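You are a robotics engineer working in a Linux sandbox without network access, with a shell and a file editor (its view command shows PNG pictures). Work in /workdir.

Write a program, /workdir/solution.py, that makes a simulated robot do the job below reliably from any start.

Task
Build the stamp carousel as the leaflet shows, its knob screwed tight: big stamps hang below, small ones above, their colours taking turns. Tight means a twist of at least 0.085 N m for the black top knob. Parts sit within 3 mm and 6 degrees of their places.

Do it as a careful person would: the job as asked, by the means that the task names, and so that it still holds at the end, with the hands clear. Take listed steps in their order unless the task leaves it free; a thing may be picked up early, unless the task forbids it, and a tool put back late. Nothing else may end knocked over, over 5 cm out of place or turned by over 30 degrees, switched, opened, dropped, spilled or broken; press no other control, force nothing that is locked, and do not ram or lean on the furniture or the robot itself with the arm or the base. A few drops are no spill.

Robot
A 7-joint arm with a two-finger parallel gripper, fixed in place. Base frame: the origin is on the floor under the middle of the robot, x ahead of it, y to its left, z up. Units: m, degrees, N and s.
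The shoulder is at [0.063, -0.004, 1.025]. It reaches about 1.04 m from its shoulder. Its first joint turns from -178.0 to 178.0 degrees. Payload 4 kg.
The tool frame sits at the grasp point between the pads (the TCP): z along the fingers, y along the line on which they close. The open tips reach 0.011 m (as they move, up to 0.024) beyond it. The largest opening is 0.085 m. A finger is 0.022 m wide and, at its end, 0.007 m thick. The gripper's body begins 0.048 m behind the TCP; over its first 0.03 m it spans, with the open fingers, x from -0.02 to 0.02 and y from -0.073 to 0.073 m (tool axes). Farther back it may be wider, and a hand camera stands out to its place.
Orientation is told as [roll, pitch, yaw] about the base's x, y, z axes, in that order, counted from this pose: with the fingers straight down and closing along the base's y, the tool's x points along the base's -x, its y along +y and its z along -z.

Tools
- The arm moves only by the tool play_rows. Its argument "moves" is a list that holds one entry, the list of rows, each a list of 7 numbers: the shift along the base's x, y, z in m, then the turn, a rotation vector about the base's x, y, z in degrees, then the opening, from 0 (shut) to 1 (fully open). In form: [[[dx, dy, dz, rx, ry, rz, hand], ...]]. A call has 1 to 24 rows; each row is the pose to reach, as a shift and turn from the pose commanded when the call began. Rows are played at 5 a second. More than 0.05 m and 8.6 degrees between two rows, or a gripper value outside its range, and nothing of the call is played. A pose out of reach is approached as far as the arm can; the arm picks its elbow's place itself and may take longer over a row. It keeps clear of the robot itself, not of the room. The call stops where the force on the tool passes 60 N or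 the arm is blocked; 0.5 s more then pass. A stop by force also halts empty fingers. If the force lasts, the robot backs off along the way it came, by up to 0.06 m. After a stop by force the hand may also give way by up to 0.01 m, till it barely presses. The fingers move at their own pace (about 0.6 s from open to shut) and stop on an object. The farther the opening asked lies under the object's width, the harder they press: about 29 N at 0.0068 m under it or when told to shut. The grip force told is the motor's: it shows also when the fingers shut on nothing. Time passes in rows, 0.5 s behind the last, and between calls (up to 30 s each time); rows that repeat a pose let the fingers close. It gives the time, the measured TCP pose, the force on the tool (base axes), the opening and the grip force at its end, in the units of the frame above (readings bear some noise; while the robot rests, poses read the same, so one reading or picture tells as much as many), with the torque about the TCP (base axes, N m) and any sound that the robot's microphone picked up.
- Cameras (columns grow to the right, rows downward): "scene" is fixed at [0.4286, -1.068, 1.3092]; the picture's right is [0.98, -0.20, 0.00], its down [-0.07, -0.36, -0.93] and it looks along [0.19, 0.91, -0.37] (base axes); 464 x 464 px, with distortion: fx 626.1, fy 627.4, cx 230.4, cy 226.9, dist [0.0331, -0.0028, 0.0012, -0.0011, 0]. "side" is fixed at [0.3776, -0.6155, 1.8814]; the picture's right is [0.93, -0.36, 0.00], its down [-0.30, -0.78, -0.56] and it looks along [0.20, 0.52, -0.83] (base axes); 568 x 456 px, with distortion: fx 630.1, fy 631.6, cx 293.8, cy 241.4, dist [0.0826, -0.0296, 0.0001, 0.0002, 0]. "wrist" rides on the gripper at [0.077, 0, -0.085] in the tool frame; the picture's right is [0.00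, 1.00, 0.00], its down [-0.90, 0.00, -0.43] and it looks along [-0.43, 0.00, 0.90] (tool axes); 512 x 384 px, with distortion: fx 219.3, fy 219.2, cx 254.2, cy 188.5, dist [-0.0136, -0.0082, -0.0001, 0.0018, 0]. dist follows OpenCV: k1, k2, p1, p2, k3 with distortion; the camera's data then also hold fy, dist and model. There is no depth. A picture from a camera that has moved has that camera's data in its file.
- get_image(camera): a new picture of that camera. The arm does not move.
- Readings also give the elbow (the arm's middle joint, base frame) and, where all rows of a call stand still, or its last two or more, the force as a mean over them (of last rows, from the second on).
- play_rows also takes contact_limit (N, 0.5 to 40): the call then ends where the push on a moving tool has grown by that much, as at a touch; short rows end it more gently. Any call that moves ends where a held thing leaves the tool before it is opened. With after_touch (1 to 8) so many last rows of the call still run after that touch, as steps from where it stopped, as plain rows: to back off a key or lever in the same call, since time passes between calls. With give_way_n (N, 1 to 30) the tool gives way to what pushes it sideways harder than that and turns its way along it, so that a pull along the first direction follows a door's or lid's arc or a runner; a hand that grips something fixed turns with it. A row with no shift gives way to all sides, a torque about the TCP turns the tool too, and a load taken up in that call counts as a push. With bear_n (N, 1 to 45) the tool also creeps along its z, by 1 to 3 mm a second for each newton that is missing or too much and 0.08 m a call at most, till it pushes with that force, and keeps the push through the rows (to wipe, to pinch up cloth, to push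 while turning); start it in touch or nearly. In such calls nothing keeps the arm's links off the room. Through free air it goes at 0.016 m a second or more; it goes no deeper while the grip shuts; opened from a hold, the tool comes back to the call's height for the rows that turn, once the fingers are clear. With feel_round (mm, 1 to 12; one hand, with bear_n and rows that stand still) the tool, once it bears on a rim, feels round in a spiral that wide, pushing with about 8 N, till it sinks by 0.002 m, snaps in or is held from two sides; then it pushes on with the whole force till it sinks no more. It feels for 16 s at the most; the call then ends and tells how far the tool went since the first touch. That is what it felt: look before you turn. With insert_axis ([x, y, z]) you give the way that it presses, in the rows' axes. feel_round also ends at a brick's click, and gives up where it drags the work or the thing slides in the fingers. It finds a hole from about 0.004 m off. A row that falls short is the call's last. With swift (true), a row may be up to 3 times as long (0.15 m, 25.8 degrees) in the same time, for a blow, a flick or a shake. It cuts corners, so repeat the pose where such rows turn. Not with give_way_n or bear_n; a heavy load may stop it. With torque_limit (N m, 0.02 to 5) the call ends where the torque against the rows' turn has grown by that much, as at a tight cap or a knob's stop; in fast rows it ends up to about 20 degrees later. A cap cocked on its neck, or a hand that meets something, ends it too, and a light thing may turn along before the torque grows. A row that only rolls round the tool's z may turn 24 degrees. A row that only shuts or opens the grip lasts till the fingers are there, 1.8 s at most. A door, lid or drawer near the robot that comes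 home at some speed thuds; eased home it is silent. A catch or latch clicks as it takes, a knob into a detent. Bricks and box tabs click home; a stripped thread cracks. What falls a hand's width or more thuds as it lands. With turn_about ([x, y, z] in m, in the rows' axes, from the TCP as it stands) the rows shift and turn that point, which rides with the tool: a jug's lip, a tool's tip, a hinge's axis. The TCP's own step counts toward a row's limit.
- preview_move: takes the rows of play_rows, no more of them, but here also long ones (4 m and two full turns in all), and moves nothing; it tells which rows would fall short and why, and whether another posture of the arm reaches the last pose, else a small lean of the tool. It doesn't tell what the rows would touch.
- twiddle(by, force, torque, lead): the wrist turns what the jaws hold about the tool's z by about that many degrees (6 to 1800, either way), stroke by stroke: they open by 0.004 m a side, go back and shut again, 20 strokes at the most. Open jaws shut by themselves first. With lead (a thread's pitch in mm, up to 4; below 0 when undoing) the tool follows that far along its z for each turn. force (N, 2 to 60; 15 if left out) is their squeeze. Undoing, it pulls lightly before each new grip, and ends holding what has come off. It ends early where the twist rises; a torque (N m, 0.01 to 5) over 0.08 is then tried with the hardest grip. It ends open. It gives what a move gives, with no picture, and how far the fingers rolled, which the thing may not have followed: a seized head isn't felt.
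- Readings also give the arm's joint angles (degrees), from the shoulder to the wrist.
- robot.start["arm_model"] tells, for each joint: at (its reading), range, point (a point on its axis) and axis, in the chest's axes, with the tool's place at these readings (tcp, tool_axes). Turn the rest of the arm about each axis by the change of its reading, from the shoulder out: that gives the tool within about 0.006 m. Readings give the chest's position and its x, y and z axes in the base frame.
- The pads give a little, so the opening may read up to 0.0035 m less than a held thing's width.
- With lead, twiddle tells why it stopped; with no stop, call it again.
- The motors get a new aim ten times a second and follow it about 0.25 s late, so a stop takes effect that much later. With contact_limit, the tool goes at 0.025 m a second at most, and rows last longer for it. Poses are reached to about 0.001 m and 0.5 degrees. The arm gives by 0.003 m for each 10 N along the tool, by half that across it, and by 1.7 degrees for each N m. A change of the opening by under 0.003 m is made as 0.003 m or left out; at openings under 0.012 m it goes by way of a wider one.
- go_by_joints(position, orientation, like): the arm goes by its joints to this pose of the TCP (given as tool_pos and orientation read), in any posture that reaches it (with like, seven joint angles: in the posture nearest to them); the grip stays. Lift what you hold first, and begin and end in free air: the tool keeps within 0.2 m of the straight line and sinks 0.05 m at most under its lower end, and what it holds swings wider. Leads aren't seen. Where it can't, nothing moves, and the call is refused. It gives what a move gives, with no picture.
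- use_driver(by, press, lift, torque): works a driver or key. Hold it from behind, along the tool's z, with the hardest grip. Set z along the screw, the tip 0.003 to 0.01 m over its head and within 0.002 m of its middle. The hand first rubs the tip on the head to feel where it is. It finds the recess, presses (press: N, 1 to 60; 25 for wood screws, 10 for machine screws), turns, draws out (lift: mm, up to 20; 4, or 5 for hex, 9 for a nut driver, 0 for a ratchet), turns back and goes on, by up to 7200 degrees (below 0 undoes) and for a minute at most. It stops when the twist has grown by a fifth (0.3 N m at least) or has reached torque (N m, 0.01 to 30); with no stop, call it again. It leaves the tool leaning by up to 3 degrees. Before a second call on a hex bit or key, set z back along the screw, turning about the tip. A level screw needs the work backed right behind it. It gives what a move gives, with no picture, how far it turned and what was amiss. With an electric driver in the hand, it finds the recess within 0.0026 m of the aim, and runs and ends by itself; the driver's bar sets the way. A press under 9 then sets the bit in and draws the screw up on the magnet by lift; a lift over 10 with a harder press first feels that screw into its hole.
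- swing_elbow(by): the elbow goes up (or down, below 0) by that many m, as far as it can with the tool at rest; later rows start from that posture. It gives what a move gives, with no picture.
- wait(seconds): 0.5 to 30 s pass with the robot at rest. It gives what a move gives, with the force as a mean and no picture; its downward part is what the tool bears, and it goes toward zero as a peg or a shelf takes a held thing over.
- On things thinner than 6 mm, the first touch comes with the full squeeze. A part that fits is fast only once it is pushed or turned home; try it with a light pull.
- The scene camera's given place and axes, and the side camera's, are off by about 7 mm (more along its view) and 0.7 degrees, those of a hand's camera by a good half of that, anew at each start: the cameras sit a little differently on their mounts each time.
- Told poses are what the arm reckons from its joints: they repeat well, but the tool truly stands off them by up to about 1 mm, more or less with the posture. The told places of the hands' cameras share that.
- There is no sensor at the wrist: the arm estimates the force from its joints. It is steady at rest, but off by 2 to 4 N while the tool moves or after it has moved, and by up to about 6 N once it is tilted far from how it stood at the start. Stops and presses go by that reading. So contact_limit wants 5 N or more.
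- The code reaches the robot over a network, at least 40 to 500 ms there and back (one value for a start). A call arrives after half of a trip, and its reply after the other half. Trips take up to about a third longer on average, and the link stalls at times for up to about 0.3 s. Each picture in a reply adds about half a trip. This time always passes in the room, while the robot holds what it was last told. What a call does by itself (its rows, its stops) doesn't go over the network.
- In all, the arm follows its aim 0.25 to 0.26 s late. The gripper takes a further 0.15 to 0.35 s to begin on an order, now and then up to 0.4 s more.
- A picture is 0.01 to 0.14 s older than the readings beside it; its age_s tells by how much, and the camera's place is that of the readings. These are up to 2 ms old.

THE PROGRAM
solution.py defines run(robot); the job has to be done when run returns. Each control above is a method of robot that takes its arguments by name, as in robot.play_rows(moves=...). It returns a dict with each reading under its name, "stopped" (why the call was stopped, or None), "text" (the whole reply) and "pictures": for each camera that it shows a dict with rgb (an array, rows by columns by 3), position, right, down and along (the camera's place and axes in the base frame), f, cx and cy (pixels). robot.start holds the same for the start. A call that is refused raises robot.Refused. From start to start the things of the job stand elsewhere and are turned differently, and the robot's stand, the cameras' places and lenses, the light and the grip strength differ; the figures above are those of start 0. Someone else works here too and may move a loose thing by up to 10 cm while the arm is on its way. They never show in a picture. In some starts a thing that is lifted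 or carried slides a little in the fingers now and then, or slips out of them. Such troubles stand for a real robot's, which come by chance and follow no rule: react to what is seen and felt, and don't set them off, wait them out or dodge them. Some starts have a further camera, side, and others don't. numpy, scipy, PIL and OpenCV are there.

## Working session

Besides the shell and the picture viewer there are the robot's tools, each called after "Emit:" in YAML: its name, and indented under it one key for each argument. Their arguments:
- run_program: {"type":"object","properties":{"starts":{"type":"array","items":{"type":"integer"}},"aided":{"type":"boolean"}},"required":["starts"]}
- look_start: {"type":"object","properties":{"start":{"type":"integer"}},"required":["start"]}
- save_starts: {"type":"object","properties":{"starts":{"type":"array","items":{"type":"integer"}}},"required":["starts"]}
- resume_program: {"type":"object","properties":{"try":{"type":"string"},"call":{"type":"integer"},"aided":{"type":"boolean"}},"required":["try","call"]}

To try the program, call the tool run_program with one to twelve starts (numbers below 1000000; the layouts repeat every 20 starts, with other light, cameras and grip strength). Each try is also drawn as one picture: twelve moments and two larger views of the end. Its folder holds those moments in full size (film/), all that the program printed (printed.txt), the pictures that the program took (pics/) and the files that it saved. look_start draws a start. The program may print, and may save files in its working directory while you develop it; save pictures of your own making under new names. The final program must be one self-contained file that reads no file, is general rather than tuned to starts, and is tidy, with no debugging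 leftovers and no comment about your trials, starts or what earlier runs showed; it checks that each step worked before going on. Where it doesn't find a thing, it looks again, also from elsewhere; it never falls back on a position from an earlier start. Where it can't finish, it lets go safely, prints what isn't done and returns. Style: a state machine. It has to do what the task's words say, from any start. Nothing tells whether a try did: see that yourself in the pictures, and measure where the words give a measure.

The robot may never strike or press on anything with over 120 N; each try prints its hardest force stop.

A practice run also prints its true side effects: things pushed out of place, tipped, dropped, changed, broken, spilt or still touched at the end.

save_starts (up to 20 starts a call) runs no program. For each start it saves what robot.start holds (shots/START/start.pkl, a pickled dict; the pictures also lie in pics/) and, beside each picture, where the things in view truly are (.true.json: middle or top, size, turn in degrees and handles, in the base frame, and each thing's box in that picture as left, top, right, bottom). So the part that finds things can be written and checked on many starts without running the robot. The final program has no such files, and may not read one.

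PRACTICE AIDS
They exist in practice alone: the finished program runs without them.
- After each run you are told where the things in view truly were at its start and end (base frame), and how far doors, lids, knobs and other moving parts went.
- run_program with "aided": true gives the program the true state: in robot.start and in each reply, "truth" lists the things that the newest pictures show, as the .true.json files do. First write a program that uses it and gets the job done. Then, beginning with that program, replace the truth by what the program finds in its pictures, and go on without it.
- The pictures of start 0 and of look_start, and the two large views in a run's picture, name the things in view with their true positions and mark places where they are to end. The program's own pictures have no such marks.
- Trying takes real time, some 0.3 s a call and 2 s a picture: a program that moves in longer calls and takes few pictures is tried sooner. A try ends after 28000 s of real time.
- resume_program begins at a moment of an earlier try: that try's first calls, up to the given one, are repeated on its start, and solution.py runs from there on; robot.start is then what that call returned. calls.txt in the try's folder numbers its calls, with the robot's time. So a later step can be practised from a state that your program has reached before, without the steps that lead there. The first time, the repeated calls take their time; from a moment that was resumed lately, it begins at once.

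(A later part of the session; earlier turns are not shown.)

```bash
cd /workdir && cat src/p7_job.py
```

```text
# --------------------------------------------------------------------------------- job

# Aims from which the hand looks for the foot.
LOOKOUTS = ((0.55, 0.02, 1.05, 0, 25), (0.5, 0.25, 1.1, 0, 30), (0.5, -0.25, 1.1, 0, 30),
            (0.65, 0.0, 1.15, 0, 35))
# Aims from the foot: those that calibrate the camera, and those that show the loose parts.
CALIBRATION_ROUND = ((-0.13, 0, 0.19, 0, 25), (-0.10, 0.17, 0.14, -60, 40),
                     (-0.13, 0.07, 0.14, -45, 0), (-0.12, 0, 0.13, 0, 55),
                     (-0.13, -0.07, 0.14, 45, 0), (-0.10, -0.17, 0.14, 60, 40))
SURVEY_ROUND = ((-0.14, 0, 0.28, 0, 25), (-0.13, -0.16, 0.24, 0, 25), (-0.13, 0.17, 0.24, 0, 25))
LOW_ROUND = CALIBRATION_ROUND[1::2]     # these see under the wheels
WIDER_ROUND = ((-0.10, 0.33, 0.24, 0, 25), (0, 0.17, 0.24, -50, 35), (-0.2, 0, 0.24, 0, 15),
               (0, -0.17, 0.24, 20, 35), (-0.10, -0.30, 0.24, 0, 25))

CARRY_HEIGHT = 70 * MM      # over the board: clear of the tallest loose part
SLIDE = 14 * MM             # so far a part may slide down in the fingers and still be held
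TIGHT = 0.17                # N m, twice what is asked, as the readings are rough
DEEPEST = ROD_TOP - 60 * MM  # an upright hand brings a part no lower, or the rod meets its palm
PATIENCE = 14               # setbacks in a row


class State(Enum):
    START = auto()          # find the foot, calibrate, find the parts
    CHOOSE = auto()         # decide which part to take
    GRASP = auto()
    THREAD = auto()         # sleeves, washers and wheels go over the rod
    HANG = auto()           # a stamp goes into a fork ...
    PARK = auto()           # ... turns the wheel on, and is let down
    REGRIP = auto()         # a stamp that already hangs is taken, to turn the wheel on
    MOUNT = auto()          # the knob is started on the rod's thread ...
    SCREW = auto()          # ... is run down ...
    TIGHTEN = auto()        # ... and made tight
    CHECK = auto()          # look whether the part is in its place
    PUT_DOWN = auto()       # set the held part where it can be taken better
    RECOVER = auto()        # get the hand free after a setback
    UNWIND = auto()         # the same, and get the joints away from their ends
    SURVEY = auto()         # find everything anew
    FINISH = auto()
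    GIVE_UP = auto()
    DONE = auto()


PLACING = {"sleeve": State.THREAD, "washer": State.THREAD, "wheel": State.THREAD,
           "stamp": State.HANG, "knob": State.MOUNT}


class Builder:
    """The state machine. Each state is a method that returns the next state."""

    def __init__(self, robot):
        self.robot, self.arm = robot, Arm(robot)
        self.bench = None
        self.tint = None            # the board's colour in the camera
        self.target = None          # the part that is to be taken
        self.held = None            # the part in the hand, posed in the tool frame
        self.hold = None            # how it is held
        self.setbacks = 0           # since a part last went into its place

    def run(self):
        state = State.START
        while state is not State.DONE:
            try:
                state = getattr(self, state.name.lower())()
            except (Setback, self.robot.Refused) as trouble:
                state = self.after(trouble, state)

    def after(self, trouble, state):
        """The state that follows a trouble."""
        print(f"Setback in {state.name}: {trouble}")
        self.setbacks += 1
        if self.arm.held_width is None:
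            self.held = None
        if self.setbacks > PATIENCE or state is State.FINISH:
            return State.GIVE_UP
        if not self.bench:
            return State.START
        return State.UNWIND if isinstance(trouble, OutOfReach) else State.RECOVER

    # ---- seeing

    def look(self):
        return View(self.robot.get_image(camera="wrist")["pictures"]["wrist"], self.arm, self.tint)

    def look_round(self, bench, aims):
        views = []
        for aim in aims:
            opening = None if self.held else FULL_OPENING
            self.travel(self.free_above(shifted(np.array(aim, float), bench.rod), opening, bench), opening, bench)
            view = self.look()
            views.append(view.behind(carry(view.tool, self.held.bulk())) if self.held else view)
        return views

    def inspect_rod(self):
        """The part that is due, if a close look shows it on the rod; or None."""
        bench, step = self.bench, self.bench.step
        aim = aim_at(bench.rod + UP * (step.seat + bench.kind.grip_height), UP * 70 * MM, 0, max(step.tilt, 20))
        self.travel(self.free_above(aim))
        return bench.on_rod([self.look()])

    def look_at_work(self):
        """Measures how the part sits in the hand, and tracks the carousel."""
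        view = self.look()
        part = seen_in_hand(view, Part(self.held.kind, view.tool @ self.held.pose))
        self.held.pose = np.linalg.inv(view.tool) @ part.pose
        return self.bench.track(view.behind(part.bulk()))

    # ---- moving

    def free_air(self, opening, bench):
        """A test for aims: whether the hand, with what it holds, is well clear of everything."""
        widths = {round(width / MM) for width in (self.arm.width, opening) if width is not None}
        bulk = np.concatenate([hand_points(width) for width in widths] + ([self.held.bulk()] if self.held else []))
        obstacles = bench.obstacles()

        def is_free(aim):
            points = carry(pose_of(aim), bulk)
            return (points[:, 2].min() > bench.board + CARRY_HEIGHT and not self.arm.is_cramped(aim)
                    and clearance(points, obstacles) > ROOMY)
        return is_free

    def free_above(self, aim, opening=None, bench=None):
        """The lowest aim in free air, at or over the given one."""
        is_free = self.free_air(opening, bench or self.bench)
        while not is_free(aim):
            aim = self.arm.drawn_in(shifted(aim, 5 * MM * UP))
        return aim

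    def travel(self, aim, opening=None, bench=None):
        """Goes up, across and down to an aim, no higher than it takes to clear everything."""
        is_free = self.free_air(opening, bench or self.bench)
        for height in itertools.count(max(self.arm.aim[2], aim[2]), 10 * MM):
            start, end = (self.arm.drawn_in(shifted(low, UP * (height - low[2]))) for low in (self.arm.aim, aim))
            if all(is_free(on_way) for on_way in [start] + between(start, end, 15 * MM)):
                break
        step = (20 if self.held else 40) * MM
        if height > self.arm.aim[2] + MM:
            self.arm.move(start, step=step)
        if opening is not None:
            self.arm.opening = opening
        self.arm.move(end, end, aim, aim, step=step)

    def back_off(self, distance):
        self.arm.settle(self.arm.drawn_in(shifted(self.arm.aim, -distance * self.arm.pose[:3, 2])))

    # ---- holding

    def take(self, part, grasp, spare=SPARE):
        """Brings the open hand round a part and grips it."""
        _, hold, aim, entry, _ = grasp
        self.travel(entry, hold.width + spare)
        if self.arm.feel(aim) or np.linalg.norm(self.arm.aim[:3] - aim[:3]) < 2.5 * MM:
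            self.arm.settle(aim)
            if self.arm.grip(hold.width):
                self.held, self.hold = between_pads(part, self.arm.pose, hold), hold
                return
            self.arm.open(hold.width + spare)
        self.arm.settle(entry)
        raise Setback(f"the fingers did not get hold of the {part.kind.name}")

    def let_go(self):
        self.held = None
        self.arm.open(self.hold.width + 11 * MM)

    def can_place(self):
        return self.hold.use is Use.PLACE and self.held.kind is self.bench.kind

    def holding_at(self, point, heading=0.0, height=0.0):
        """The aim that holds the part upright, with that height of its axis at `point`."""
        return aim_at(point, self.held.point(height), heading, upright_tilt(self.held))

    def held_height(self):
        """Height of the held part's underside over the board."""
        return carry(self.arm.pose, self.held.position)[2] - self.bench.board

    def bring_over_rod(self, heading=0.0):
        """Carries the part to just over the rod's tip, with a look at both on the way."""
        if self.held.kind.rim:      # near the rod, a wheel would hide the carousel
            self.travel(self.free_above(self.arm.aim))
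            self.look_at_work()
        short = level(heading) * max(30 * MM, upright_tilt(self.held) * 1.8 * MM)
        self.travel(self.holding_at(self.bench.rod - short + UP * (ROD_TOP + SLIDE + 4 * MM), heading))
        self.look_at_work()
        over = self.holding_at(self.bench.rod + UP * (ROD_TOP + SLIDE), heading)
        self.arm.move(shifted(over, 4 * MM * UP))
        self.arm.settle(over)

    def lower_to(self, height, step):
        """Lowers the part's underside to a height. Tells whether it got there untouched."""
        drop = self.held_height() - height
        return drop < 0.5 * MM or self.arm.feel(shifted(self.arm.aim, -drop * UP), step=step)

    def work_down(self, seat):
        """Lowers the part along the rod till it bears on its seat, or as far as the hand can go.
        Where it catches, it is felt round."""
        near = max(seat + SLIDE, DEEPEST if self.hold.tilt == 0 else 0)
        for _ in range(5):
            if self.lower_to(ROD_SHOULDER - 5 * MM, 2 * MM) and self.lower_to(near, 10 * MM):
                if near == seat + SLIDE and self.lower_to(seat - 10 * MM, 2 * MM):
                    raise Setback("the part found no seat")
                return
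            if self.held_height() > near:
                self.arm.feel_round()
            if self.held_height() < near:
                return
        if self.held_height() > ROD_SHOULDER - 3 * MM:
            raise Setback("the part does not go over the rod's tip")

    # ---- states

    def start(self):
        self.arm.opening = FULL_OPENING
        for lookout in LOOKOUTS:
            self.arm.swing(np.array(lookout, float))
            view = self.look()
            foot = find_foot(view)
            if foot:
                break
        else:
            raise Setback("the foot is nowhere to be seen")
        self.tint = view.tint
        views = [view] + self.look_round(Bench(foot), CALIBRATION_ROUND)
        mount = calibrate(views, [foot]).mount
        marks = [part for kind in (BIG_WHEEL, SMALL_WHEEL)
                 for part in surest(search(views, kind, standing_guesses, foot.position[2]))[:1]]
        self.arm.calibration = calibrate(views, [foot] + marks, mount)
        self.bench = Bench(foot)
        self.bench.take_stock(views)
        self.bench.map_board()
        return State.CHOOSE

    def choose(self):
        bench = self.bench
        if bench.done == len(STEPS):
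            return State.FINISH
        if bench.kind.family == "stamp":
            bench.fork = round((ENTRY + 15 - bench.wheel.yaw) / 60) % 6
            if bench.forks[bench.fork]:
                return State.REGRIP
        merits = {}
        for part in bench.loose:
            in_way = bench.is_in_way(part) and self.setbacks < PATIENCE / 2
            grasp = (in_way or part.kind is bench.kind) and plan_grasp(self.arm, bench, part)
            if grasp:
                merits[part] = (in_way, part.support > GOOD, part.upright,
                                grasp.merit - 0.005 * apart(part.position, bench.rod))
        self.target = max(merits, key=merits.get) if merits else next(
            (part for part in bench.neighbours() if plan_grasp(self.arm, bench, part)), None)
        if not self.target:
            raise Setback(f"no {bench.kind.name} is to be seen within reach")
        return State.GRASP

    def grasp(self):
        bench, part = self.bench, self.target
        grasp = plan_grasp(self.arm, bench, part)
        opening = grasp.hold.width + SPARE
        self.travel(self.free_above(viewpoint(grasp.aim), opening), opening)
        view = self.look()
        seen = fit(part, [bench.beside_carousel(view, part.kind)], table_freedom(part))
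        if seen.in_view < 10 and bench.from_rod(part) < BIG_WHEEL.radius:       # the wheels hide it
            seen = part
        if seen.support < FAIR or apart(seen.position, part.position) > 8 * MM:
            raise Setback(f"the {part.kind.name} is not where it was")
        on_head = part.kind is KNOB and seen.upright and shows_hole(view, seen)
        part.pose = (upturned(seen) if on_head else seen).pose
        bench.notice_strays(view, part.position)
        grasp = plan_grasp(self.arm, bench, part)
        if not grasp:
            raise Setback(f"there is no room to take the {part.kind.name}")
        self.take(part, grasp)
        bench.loose.remove(part)
        self.arm.move(grasp.way_out, step=10 * MM)
        return PLACING[part.kind.family] if self.can_place() else State.PUT_DOWN

    def thread(self):
        kind, seat, heading = self.held.kind, self.bench.step.seat, 0.0
        if kind.rim:
            yaw = bearing((hand_rotation(0, self.arm.aim[4]) @ self.held.pose[:3, :3])[:, 0])
            heading = wrap(ENTRY + self.bench.yaw - yaw, 60)
        self.bring_over_rod(heading)
        try:
            self.work_down(seat)
        except Slipped:
            if self.held_height() > ROD_SHOULDER:
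                raise
            self.arm.open(kind.grip_width + SPARE)      # it has run down the rod by itself
            self.lower_to(max(seat + 3 * MM, DEEPEST), 10 * MM)
        self.let_go()
        self.back_off(55 * MM)
        return State.CHECK

    def hang(self):
        bench, kind = self.bench, self.held.kind
        wheel = bench.wheel.kind

        def neck_at(radius):
            return self.holding_at(bench.fork_point(radius), height=kind.sink - 11 * MM)

        outside = neck_at(BIG_WHEEL.radius + 45 * MM)       # the stamp stays low, and off the wheels
        self.travel(self.free_above(shifted(outside, UP * (self.arm.aim[2] - outside[2]))))
        self.travel(neck_at(wheel.radius + kind.radius + 5 * MM))
        if not self.look_at_work():
            raise Setback("the wheel is not in view")
        mouth = neck_at(wheel.radius + 7 * MM)
        self.arm.settle(mouth)
        if not self.arm.feel(neck_at(wheel.seat), force=6):
            self.arm.settle(neck_at(wheel.radius + kind.radius + 5 * MM))
            raise Setback("the stamp did not go into its fork")
        return State.PARK

    def park(self):
        bench, kind, wheel = self.bench, self.held.kind, self.bench.wheel
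        now, end = (wheel.yaw + 60 * bench.fork) % 360, PARKED + bench.yaw

        def over_seat(angle, lift):
            seat = wheel.point(PLATE) + (wheel.kind.seat + 0.5 * MM) * level(angle)
            return self.holding_at(seat, height=kind.sink - lift)

        angles = np.linspace(now, end, int(abs(end - now) / 4) + 2)[1:]
        if not self.arm.feel(*(over_seat(angle, 10 * MM) for angle in angles), force=9):
            raise Setback("the wheel does not turn")
        bench.wheel = standing(wheel.kind, wheel.position, wheel.yaw + end - now)
        self.arm.feel(over_seat(end, 3.5 * MM), over_seat(end, 3.5 * MM), force=5, step=2.5 * MM)
        self.let_go()
        self.back_off(30 * MM)
        return State.CHECK

    def regrip(self):
        bench, kind = self.bench, self.bench.forks[self.bench.fork]

        def aim_for(stamp):
            return aim_at(stamp.point(kind.grip_height), np.array(bench.step.grip_point) * MM, 0, bench.step.tilt)

        stamp = standing(kind, bench.fork_point(bench.wheel.kind.seat) - UP * kind.sink)
        self.travel(self.free_above(viewpoint(aim_for(stamp))), kind.grip_width + 11 * MM)
        view = self.look()
        bench.track(view)
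        stamp = bench.hung_stamp([view], kind, bench.fork)
        if not stamp:
            raise Setback("the stamp is not in its fork")
        aim, hold = aim_for(stamp), Hold(Use.PLACE, kind.grip_height, kind.grip_width, 0, bench.step.tilt)
        self.take(stamp, Grasp(0, hold, aim, entry_over(aim, kind), aim), 11 * MM)
        self.arm.settle(shifted(self.arm.aim, 9 * MM * UP))
        return State.PARK

    def mount(self):
        self.bring_over_rod()
        wound_back = self.arm.aim[3] + 140 - self.arm.roll
        self.arm.settle(self.holding_at(self.bench.rod + UP * (ROD_TOP + SLIDE), wound_back))
        if self.arm.feel(shifted(self.arm.aim, -(SLIDE + 10 * MM) * UP), force=5, step=1.5 * MM):
            raise Setback("the knob missed the rod")
        self.arm.feel_round()
        for roll in (0, -140):
            self.arm.press_and_roll(roll)
        seated = self.arm.aim
        self.arm.move(seated)
        self.arm.feel(shifted(seated, 7 * MM * UP), force=5, step=1.5 * MM)     # a light pull
        if self.arm.pose[2, 3] > seated[2] + 3 * MM:
            raise Setback("the knob has not caught the thread")
        self.arm.move(seated)
        return State.SCREW

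    def screw(self):
        self.held = None
        for _ in range(5):
            stopped = self.arm.twiddle(by=900, force=15, torque=0.12, lead=1.0)
            if self.arm.width < KNOB.grip_width:
                raise Setback("the knob is not on the rod")
            self.arm.settle(np.array([*self.bench.rod[:2], *self.arm.aim[2:4], 0]))
            if stopped:
                return State.TIGHTEN
        raise Setback("the knob does not run down")

    def tighten(self):
        """Turns the knob on by single degrees, till the wrist feels that it is tight."""
        def twist():
            self.arm.move(self.arm.aim - (0, 0, 0, 1, 0))
            return self.arm.reading["torque"][2]

        self.arm.settle(self.arm.aim - (0, 0, 0, min(self.arm.roll, 0), 0))
        idle = np.mean([twist() for _ in range(6)])
        if not self.arm.grip(KNOB.grip_width):
            raise Setback("the knob is not on the rod")
        twists = [twist() for _ in range(3)]
        while np.mean(twists[-3:]) - idle < TIGHT:
            if len(twists) > 25:
                raise Setback("the knob does not come tight")
            twists.append(twist())
        self.arm.open(KNOB.grip_width + SPARE)
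        self.back_off(45 * MM)
        return State.CHECK

    def check(self):
        bench, kind, view = self.bench, self.bench.kind, self.look()
        if not kind.rim:
            bench.track(view)
        if kind.family == "stamp":
            stamp = bench.hung_stamp([view], kind, bench.fork)
            if not stamp:
                raise Setback("the stamp is not in its fork")
            known, bench.forks[bench.fork] = bench.forks[bench.fork], kind
            seat = bench.fork_point(bench.wheel.kind.seat) - UP * kind.sink
            if not known and np.linalg.norm(stamp.position - seat) > 2.6 * MM:
                return State.REGRIP
            if all(bench.forks) and kind is bench.step.kinds[1]:
                bench.finish_step()
            elif known:
                self.setbacks += 1
                return State.CHOOSE
        else:
            part = bench.on_rod([view])
            if not bench.is_seated(part):
                raise Setback(f"the {kind.name} is not in its place")
            bench.finish_step(part)
        self.setbacks = 0
        return State.CHOOSE

    def put_down(self):
        self.set_down()
        self.setbacks += 1
        return State.CHOOSE if self.setbacks <= PATIENCE else State.GIVE_UP

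    def set_down(self):
        aim = plan_putting_down(self.arm, self.bench, self.held, self.hold)
        if aim is None:
            raise Setback(f"there is no room to put the {self.held.kind.name} down")
        self.travel(shifted(aim, 15 * MM * UP))
        self.arm.feel(shifted(aim, -6 * MM * UP), force=5, step=1.5 * MM)
        part = at_rest(Part(self.held.kind, pose_of(aim) @ self.held.pose), self.bench.board)
        self.let_go()
        self.arm.settle(shifted(aim, 30 * MM * UP))
        self.bench.loose.append(part)

    def free_hand(self):
        """Leaves a stamp in the fork that it is in, and rises into free air."""
        bench = self.bench
        if not self.held:
            self.arm.open(max(self.arm.width, KNOB.grip_width + 8 * MM))
        elif self.held.kind.family == "stamp" and bench.wheel and self.held_height() < bench.step.seat + 20 * MM:
            if apart(carry(self.arm.pose, self.held.position), bench.rod) < bench.wheel.kind.radius:
                self.let_go()
        self.arm.settle(self.free_above(self.arm.aim))

    def recover(self):
        self.free_hand()
        return State.SURVEY

    def unwind(self):
        self.arm.raise_elbow()
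        self.free_hand()
        self.arm.swing(np.array(LOOKOUTS[0], float))
        return State.SURVEY

    def survey(self):
        bench = self.bench
        views = self.look_round(bench, SURVEY_ROUND)
        if not bench.wheel:
            for foot in surest(search(views, FOOT, standing_guesses, bench.board))[:1]:
                bench.rod = foot.position
        elif bench.kind.family == "stamp":
            bench.recount_forks(views)
        bench.take_stock(views)
        if self.held:
            return PLACING[bench.kind.family] if self.can_place() and self.setbacks % 2 else State.PUT_DOWN
        if bench.shortage() > 0:
            part = bench.kind.family != "stamp" and self.inspect_rod()
            if part and part.kind is KNOB:
                grip_point = np.array(bench.step.grip_point) * MM
                aim = aim_at(np.append(bench.rod[:2], part.point(KNOB.grip_height)[2]), grip_point, -90, 0)
                self.travel(aim, KNOB.grip_width + SPARE)
                return State.SCREW
            if part and bench.is_seated(part):
                bench.finish_step(part)
                return State.CHOOSE
        for more in (LOW_ROUND, WIDER_ROUND):
            if bench.shortage() > 0:
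                views += self.look_round(bench, more)
                bench.take_stock(views)
        return State.CHOOSE

    def finish(self):
        self.travel(shifted(np.array(SURVEY_ROUND[0], float), self.bench.rod))
        print("The carousel is built, and its knob is tight.")
        return State.DONE

    def give_up(self):
        """Sets down what the hand holds, gets clear, and tells what is left."""
        if self.bench:
            with suppress(Setback, self.robot.Refused):
                self.free_hand()
                if self.held:
                    self.set_down()
            with suppress(Setback, self.robot.Refused):
                if self.held:
                    self.lower_to(0, 5 * MM)
                    self.let_go()
                self.arm.settle(self.free_above(self.arm.aim))
        left = STEPS[self.bench.done:] if self.bench else STEPS
        print("Not done:", ", ".join(step.name for step in left) or "moving the hand away")
        return State.DONE


def run(robot):
    Builder(robot).run()
```

```bash
cd /workdir && cat src/p4_arm.py src/p5_bench.py
```

```text
# --------------------------------------------------------------------------------- arm
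# An "aim" is a pose of the hand: the TCP's x, y and z, its heading and its tilt.

SHORTEST, LONGEST = 0.255, 0.73     # from the shoulder to the wrist
SWING_HEIGHT = 1.08
GIVE = 0.6 * MM                     # by so much the stretched arm gives for each newton


class Setback(Exception):
    """A step did not go as it should."""


class Slipped(Setback):
    """The held part has left the fingers."""


class OutOfReach(Setback):
    """A joint has come to its end."""


def aim_at(point, grip_point, heading, tilt):
    """The aim that brings `grip_point` of the tool frame to `point`."""
    return np.array([*(point - hand_rotation(heading, tilt) @ grip_point), heading, tilt])


def pose_of(aim):
    return frame(aim[:3], hand_rotation(aim[3], aim[4]))


def aim_of(pose):
    heading = wrap(bearing(pose[:3, 1]) + 90)
    tilt = np.degrees(np.arctan2(pose[:3, 2] @ level(heading), -pose[2, 2]))
    return np.array([*pose[:3, 3], heading, tilt])


def shifted(aim, shift):
    return aim + np.append(shift, (0, 0))


def between(start, end, step):
    """Aims that lead from `start` to `end`."""
    change = end - start
    count = max(np.linalg.norm(change[:3]) / step, np.linalg.norm(change[3:]) / 8, 1)
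    return list(np.linspace(start, end, int(np.ceil(count)) + 1)[1:])


class Arm:
    """Moves the hand, and keeps track of the pose that it was last told."""

    def __init__(self, robot):
        self.robot, self.reading, self.calibration = robot, robot.start, Calibration()
        self.opening, self.held_width = self.width, None
        self.commanded, self.aim = self.told, aim_of(self.told)
        self.touched = False        # after a touch, the commanded height is known only roughly
        self.shoulder = self.joints[1][0]
        self.wrist_length = np.linalg.norm(self.told[:3, 3] - self.joints[5][0])

    @property
    def joints(self):
        """A point on each joint's axis, and that axis."""
        model, link, joints = self.robot.start["arm_model"], frame(self.reading["chest position"]), []
        for point, axis, at, angle in zip(np.array(model["point"]), np.array(model["axis"]),
                                          model["at"], self.reading["joint angles"]):
            joints.append((carry(link, point), link[:3, :3] @ axis))
            link = link @ frame(point, turn(axis, angle - at)) @ frame(-point)
        return joints

    @property
    def told(self):
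        """The tool's pose as the robot tells it."""
        rotation = Rotation.from_euler("xyz", self.reading["orientation"], degrees=True)
        return frame(self.reading["tool_pos"], rotation.as_matrix() @ FINGERS_DOWN)

    @property
    def pose(self):
        return self.calibration.skew(self.joints) @ self.told

    @property
    def width(self):
        return self.reading["grip_width"]

    @property
    def roll(self):
        """The last joint's angle, which grows with the heading."""
        return self.reading["joint angles"][6]

    def wrist(self, aim):
        """Where the wrist would be, from the shoulder."""
        return carry(pose_of(aim), -UP * self.wrist_length) - self.shoulder

    def is_cramped(self, aim):
        """Whether the elbow would have to bend too far, at that aim or on rising from it."""
        x, y, z = self.wrist(aim)
        return np.linalg.norm((x, y, max(z, 0))) < SHORTEST

    def reaches(self, *aims):
        return all(np.linalg.norm(self.wrist(aim)) < LONGEST and not self.is_cramped(aim) for aim in aims)

    def drawn_in(self, aim):
        """The aim, or the nearest one of its height that the arm is long enough for."""
        wrist = self.wrist(aim)
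        spare = np.sqrt(max(LONGEST ** 2 - wrist[2] ** 2, 0)) / np.hypot(*wrist[:2])
        return shifted(aim, wrist * (1, 1, 0) * min(spare - 1, 0))

    def adopt(self, reading):
        """Takes the measured pose as the commanded one, without losing count of turns."""
        heading = self.aim[3] - self.roll
        self.reading = reading
        heading += self.roll
        self.commanded, self.aim = self.told, aim_of(self.pose)
        self.aim[3] = heading + wrap(self.aim[3] - heading)

    def play(self, aims, **limits):
        """One call's rows. Tells whether they all ran."""
        to_told = np.linalg.inv(self.calibration.skew(self.joints))
        rows = []
        for aim in aims:
            pose = to_told @ pose_of(aim)
            rotation = Rotation.from_matrix(pose[:3, :3] @ self.commanded[:3, :3].T)
            rows.append([*(pose[:3, 3] - self.commanded[:3, 3]).tolist(),
                         *rotation.as_rotvec(degrees=True).tolist(),
                         float(min(self.opening / FULL_OPENING, 1))])
        self.reading = self.robot.play_rows(moves=[rows], **limits)
        stopped, too_far = self.reading["stopped"] or "", "out of reach" in self.reading["text"]
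        path, self.aim, self.commanded = [self.aim] + aims, aims[-1], to_told @ pose_of(aims[-1])
        reached = self.pose[:3, 3]
        short = bool(stopped) or np.linalg.norm(reached - self.aim[:3]) > (5 if limits else 8) * MM
        if too_far or "bear_n" in limits or "the measured one" in stopped or short and not limits:
            self.adopt(self.reading)
        elif short:
            line = [point for start, end in zip(path, aims) for point in between(start, end, 0.2 * MM)]
            self.aim, self.touched = min(line, key=lambda point: np.linalg.norm(point[:3] - reached)), True
            if stopped:
                self.commanded = to_told @ pose_of(self.aim)
        if self.held_width and (self.width < 0.75 * self.held_width or "left the tool" in stopped):
            self.held_width = None
            raise Slipped("the part slipped out of the fingers")
        if short and too_far:
            raise OutOfReach("a joint has come to its end")
        if short and not limits:
            raise Setback("the arm stopped short")
        return not short

    def move(self, *aims, step=40 * MM, **limits):
        """Goes through the aims on straight lines. Tells whether it got there untouched."""
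        rows = [row for start, end in zip((self.aim,) + aims, aims) for row in between(start, end, step)]
        return all(self.play(rows[i:i + 20], **limits) for i in range(0, len(rows), 20))

    def settle(self, aim):
        """Goes gently to an aim in free air, and learns from where it comes to rest."""
        self.move(aim, aim, step=15 * MM)
        shares, self.touched = (0.25, 0.25, 0.9 if self.touched else 0.25), False
        self.commanded = frame(shares * (self.told - self.commanded)[:3, 3]) @ self.commanded

    def feel(self, *aims, force=7, step=5 * MM):
        """Moves slowly, and stops at a touch. Tells whether it got there untouched."""
        return self.move(*aims, step=step, contact_limit=force)

    def press(self, aims, **more):
        """Presses down lightly all through some rows."""
        self.play(aims, bear_n=8, insert_axis=[0, 0, -1], **more)
        if not self.reading["stopped"]:
            self.commanded[2, 3] -= GIVE * np.clip(self.reading["force"][2] - 1, 0, 8)
        self.touched = True

    def feel_round(self):
        """Presses down lightly, and circles till what it holds sinks."""
        self.press([self.aim] * 2, feel_round=4)

    def press_and_roll(self, roll):
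        """Presses down lightly, and turns the last joint to an angle."""
        end = self.aim + (0, 0, 0, roll - self.roll, 0)
        self.press([self.aim] * 2 + list(np.linspace(self.aim, end, int(abs(roll - self.roll) / 18) + 2)))

    def swing(self, aim):
        """Rises well over everything, and goes to an aim by the joints, so that the elbow is
        up and the wrist untwisted."""
        with suppress(OutOfReach):
            self.move(self.drawn_in(shifted(self.aim, UP * max(SWING_HEIGHT - self.aim[2], 0))))
        angles = Rotation.from_matrix(hand_rotation(*aim[3:]) @ FINGERS_DOWN).as_euler("xyz", degrees=True)
        self.reading = self.robot.go_by_joints(position=aim[:3].tolist(), orientation=angles.tolist(),
                                               like=[0, 10, 0, 100, 0, 50, 0])
        self.aim, self.commanded = aim, pose_of(aim)

    def raise_elbow(self):
        self.adopt(self.robot.swing_elbow(by=0.3))

    def open(self, width):
        self.opening, self.held_width = width, None
        self.play([self.aim])

    def grip(self, width):
        """Shuts the fingers, gently at first. Tells whether they hold something that wide."""
        tolerance = max(3 * MM, 0.12 * width)
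        for self.opening in (width - tolerance, 0.0):
            self.play([self.aim] * 2)
            if self.reading["finger_force"] < 5:
                break
        if self.opening == 0 and abs(self.width - width) < tolerance:
            self.held_width = width
        return self.held_width is not None

    def twiddle(self, **orders):
        """Turns what is between the fingers, and lets it go. Tells why it stopped, if it did."""
        self.held_width = None
        self.adopt(self.robot.twiddle(**orders))
        self.opening = self.width
        return self.reading["stopped"]


# ------------------------------------------------------------------- what is on the bench

@dataclass(frozen=True)
class Step:
    """A step of the leaflet, and how its part is held."""
    name: str
    kinds: tuple            # stamps: the two colours that take turns
    seat: float             # height of the part's underside over the board, when in place
    tilt: float             # the lower a part goes, the more the hand leans to pass the rod
    grip_point: tuple       # where the part is between the pads, in mm in the tool frame


STEPS = (Step("the lower sleeve", (SLEEVE,), 16 * MM, 52, (0, 0, 12)),
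         Step("the lower washer", (WASHER,), 72 * MM, 52, (-3, 0, 16)),
         Step("the big wheel", (BIG_WHEEL,), 75 * MM, 30, (0, 0, 16)),
         Step("the big stamps", (RED, BLUE), 37 * MM, 20, (-3, 0, 18)),
         Step("the upper sleeve", (SLEEVE,), 99 * MM, 38, (0, 0, 12)),
         Step("the upper washer", (WASHER,), 155 * MM, 20, (-3, 0, 18)),
         Step("the small wheel", (SMALL_WHEEL,), 158 * MM, 30, (0, 0, 16)),
         Step("the small stamps", (GREEN, YELLOW), 128 * MM, 20, (-3, 0, 18)),
         Step("the knob", (KNOB,), 183.5 * MM, 0, (0, 0, 16)))

# A stamp goes into the fork at the bearing ENTRY, and turns the wheel on to PARKED, which
# brings up the next fork.
ENTRY, PARKED = 150, 210


class Bench:
    """What is known of the carousel and of the parts round it."""

    def __init__(self, foot):
        self.rod = foot.position    # where the rod's axis meets the board
        self.yaw = 0.0              # of the board
        self.done = 0               # steps that are finished
        self.wheel = None           # the top wheel on the rod
        self.forks = []             # the kind of stamp in each of its forks, or None
        self.first_fork = 0         # one of the forks that take the first colour
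        self.fork = 0               # the fork that is being worked on
        self.built = []             # the wheels on the rod, and the stamps in the lower one
        self.loose = []             # parts that lie about
        self.strays = []            # parts that have turned up since the last survey
        self.pegs = []              # columns: the pins that sleeves and washers wait on
        self.places = []            # points that are surely on the board

    @property
    def board(self):
        """Height of the board's top."""
        return self.rod[2]

    @property
    def step(self):
        return STEPS[self.done]

    @property
    def kind(self):
        """The kind of part that is due."""
        return self.step.kinds[(self.fork - self.first_fork) % len(self.step.kinds)]

    def step_for(self, kind):
        return next(step for step in STEPS[self.done:] if kind in step.kinds)

    def still_due(self):
        """How many parts of each kind are not yet in place."""
        due = Counter()
        for step in STEPS[self.done:]:
            due.update({kind: 3 if kind.family == "stamp" else 1 for kind in step.kinds})
        return due - Counter(self.forks)

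    def fork_point(self, radius, fork=None):
        """A point on the middle line of a fork, level with the top of the wheel's plate."""
        direction = level(60 * (self.fork if fork is None else fork))
        return carry(self.wheel.pose, radius * direction + UP * PLATE)

    def hanging(self):
        """The stamps in the top wheel."""
        return [standing(kind, self.fork_point(self.wheel.kind.seat, fork) - UP * kind.sink)
                for fork, kind in enumerate(self.forks) if kind]

    # ---- room

    def carousel(self):
        """The carousel, as far as it is built, as cylinders: (radius, bottom, top) over the board."""
        return [(FOOT.radius, 0, FOOT_RIM), (25 * MM, 0, FOOT.height), (SLEEVE.radius, 0, ROD_TOP)] + [
            (step.kinds[0].radius, HEADROOM, step.seat + step.kinds[0].height)
            for step in STEPS[:self.done + (self.done == len(STEPS) - 1)]
            if step.kinds[0].family in ("wheel", "knob")]

    def obstacles(self, but=None, under=np.inf):
        """Columns round everything that reaches down under a height over the board."""
        parts = [part for part in self.loose + self.strays if part is not but]
        return self.pegs + [column for part in parts for column in part.columns()] + [
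            (*self.rod[:2], radius, self.board + top) for radius, bottom, top in self.carousel() if bottom < under]

    def room(self, points, but, headroom=0.0):
        """The gap round some points, of which those within `headroom` may be under the wheels."""
        low = points[:, 2] < self.board + headroom
        return min(clearance(points[~low], self.obstacles(but)), clearance(points[low], self.obstacles(but, HEADROOM)))

    def from_rod(self, part):
        """How near a part comes to the rod's axis."""
        return min(apart(column, self.rod) - column[2] for column in part.columns())

    def is_in_way(self, part):
        """Whether a part stands where the big stamps are brought in, or are going to hang."""
        is_tall = part.upright and part.kind.height > 40 * MM
        return self.from_rod(part) < (112 if is_tall else 85) * MM

    def is_on_foot(self, part):
        return self.from_rod(part) < FOOT.radius - 0.8 * min(part.kind.radius, 15 * MM)

    def may_be_off_board(self, part):
        return all(apart(part.position, place) > 25 * MM for place in self.places)

    def map_board(self):
        """Notes the board's bearing, its pegs and its extent, from how the parts are laid out."""
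        wheels = [wrap(part.yaw - ENTRY, 60) for part in self.loose if part.kind.rim]
        self.yaw = float(np.clip(min(wheels, key=abs, default=0), -5, 5))
        self.pegs = [(*part.position[:2], 5 * MM, self.board + 15 * MM)
                     for part in self.loose if part.kind in (SLEEVE, WASHER)]
        points = np.array([self.rod[:2]] + [part.position[:2] for part in self.loose], np.float32)
        hull, (low, high) = cv2.convexHull(points), np.percentile(points, (0, 100), axis=0)
        self.places = [np.array([x, y, self.board]) for x in np.arange(low[0], high[0], 20 * MM)
                       for y in np.arange(low[1], high[1], 20 * MM)
                       if cv2.pointPolygonTest(hull, (float(x), float(y)), True) > -5 * MM]

    # ---- loose parts

    def beside_carousel(self, view, kind):
        """A picture in which to look for a kind of part: without the carousel, but for its foot
        if the part shows well on it."""
        rod = self.rod + lathe((0, 10), (ROD_TOP / MM, 5))
        view = view.behind(rod, *(part.bulk() for part in self.built + self.hanging()))
        view.ground = view.covered_by(standing(FOOT, self.rod).bulk())
        return view.without(view.ground) if kind.colour == "black" else view

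    def find(self, views, kind, count):
        """Up to so many loose parts of a kind: on the board, or else off it or on the foot."""
        views = [self.beside_carousel(view, kind) for view in views]
        floors = [(self.board + PEG,)] * (kind is WASHER) + [
            (self.board,), (self.board - BOARD, self.may_be_off_board),
            (self.board + FOOT_RIM, self.is_on_foot, propped_freedom)]
        postures = [standing_guesses] + [lying_guesses] * (not kind.rim and kind is not WASHER)
        found = []
        for floor, guesses in itertools.product(floors, postures):
            found = surest(found + search(views, kind, guesses, *floor))
            if kind is SLEEVE:      # behind the carousel, the leaflet's print looks like bores
                found = [part for part in found if part.lies or part.position[0] < self.rod[0] + 0.12]
            if sum(part.support > 0.85 for part in found) >= count:
                break
        return found[:count]

    def take_stock(self, views):
        self.loose = [part for kind, count in self.still_due().items() for part in self.find(views, kind, count)]
        self.strays = []

    def notice_strays(self, view, near):
        """Notes parts that a picture shows round a point, where none was known."""
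        view = view.behind(*(part.bulk() for part in self.loose + self.strays))
        self.strays += [part for kind in self.still_due() for part in self.find([view], kind, 1)
                        if part.support > GOOD and apart(part.position, near) < 0.15]

    def neighbours(self):
        """The parts that crowd one of the kind that is due, the nearest first."""
        due = [column for part in self.loose if part.kind is self.kind for column in part.columns()]
        gaps = {part: clearance(part.bulk() * (1, 1, 0), due, 40 * MM)
                for part in self.loose if due and part.kind is not self.kind}
        return sorted((part for part in gaps if gaps[part] < 40 * MM), key=gaps.get)

    def shortage(self):
        """How many parts of the kind that is due were not seen for sure."""
        return self.still_due()[self.kind] - sum(
            part.kind is self.kind and part.support > GOOD for part in self.loose)

    # ---- the carousel

    def fit_wheel(self, wheel, views):
        """A wheel on the rod, measured anew."""
        views = [view.without(np.max([view.mask(stamp.colour) for stamp in (RED, BLUE, GREEN, YELLOW)], axis=0))
                 for view in views]
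        freedom = shifts(2 * MM, X, Y) + shifts(1 * MM, UP) + turns(2, X, Y) + SPINNING
        return fit(best_yaw(wheel, views[0]), views, freedom)

    def track(self, view):
        """Measures the rod's place and the top wheel's pose. Tells whether they were in view."""
        seen = self.fit_wheel(self.wheel, [view]) if self.wheel else fit(standing(FOOT, self.rod), [view], ON_TABLE)
        if seen.in_view < 45:
            return False
        if seen.support < 0.25:
            raise Setback("the carousel is not where it was")
        if seen.support > 0.7:
            self.rod = self.rod + (seen.point(12 * MM) - self.rod) * (0.5, 0.5, 0)
        self.wheel = self.wheel and seen
        return True

    def hung_stamp(self, views, kind, fork):
        """The stamp of that kind in a fork, or None."""
        wheel = self.wheel.kind
        seen = max((fit(standing(kind, self.fork_point(radius, fork) - UP * kind.sink), views,
                        shifts(4 * MM, X, Y) + shifts(1 * MM, UP))
                    for radius in (wheel.seat, wheel.seat + 9 * MM)), key=lambda part: part.support)
        return seen if seen.support > FAIR else None

    def recount_forks(self, views):
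        self.wheel = self.fit_wheel(self.wheel, views)
        for fork in range(6):
            self.forks[fork] = next((kind for kind in self.step.kinds if self.hung_stamp(views, kind, fork)), None)
            if self.forks[fork]:
                self.first_fork = fork - self.step.kinds.index(self.forks[fork])

    def on_rod(self, views):
        """The part that is due, if the pictures show it on the rod near its seat; or None."""
        kind, seat = self.kind, self.step.seat
        place = standing(SLEEVE_RIM if kind is SLEEVE else kind, self.rod + UP * seat, ENTRY)
        if kind.rim:
            seen = self.fit_wheel(place, views)
        elif kind is KNOB:
            seen = fit(place, views, shifts(1 * MM, X, Y) + shifts(4 * MM, UP))
        else:
            rod = self.rod + lathe(((seat + kind.height) / MM, 3), (ROD_TOP / MM, 3))
            seen = fit(place, [view.behind(rod) for view in views], shifts(1 * MM, X, Y, UP), 3)
        return seen if seen.support > (0.4 if kind is SLEEVE else FAIR) else None

    def is_seated(self, part):
        return part is not None and abs(part.position[2] - self.board - self.step.seat) < 4 * MM

    def finish_step(self, part=None):
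        if self.kind.rim:
            self.built += self.hanging() + [part]
            self.wheel, self.forks, self.first_fork = part, [None] * 6, 0
        self.done += 1
```

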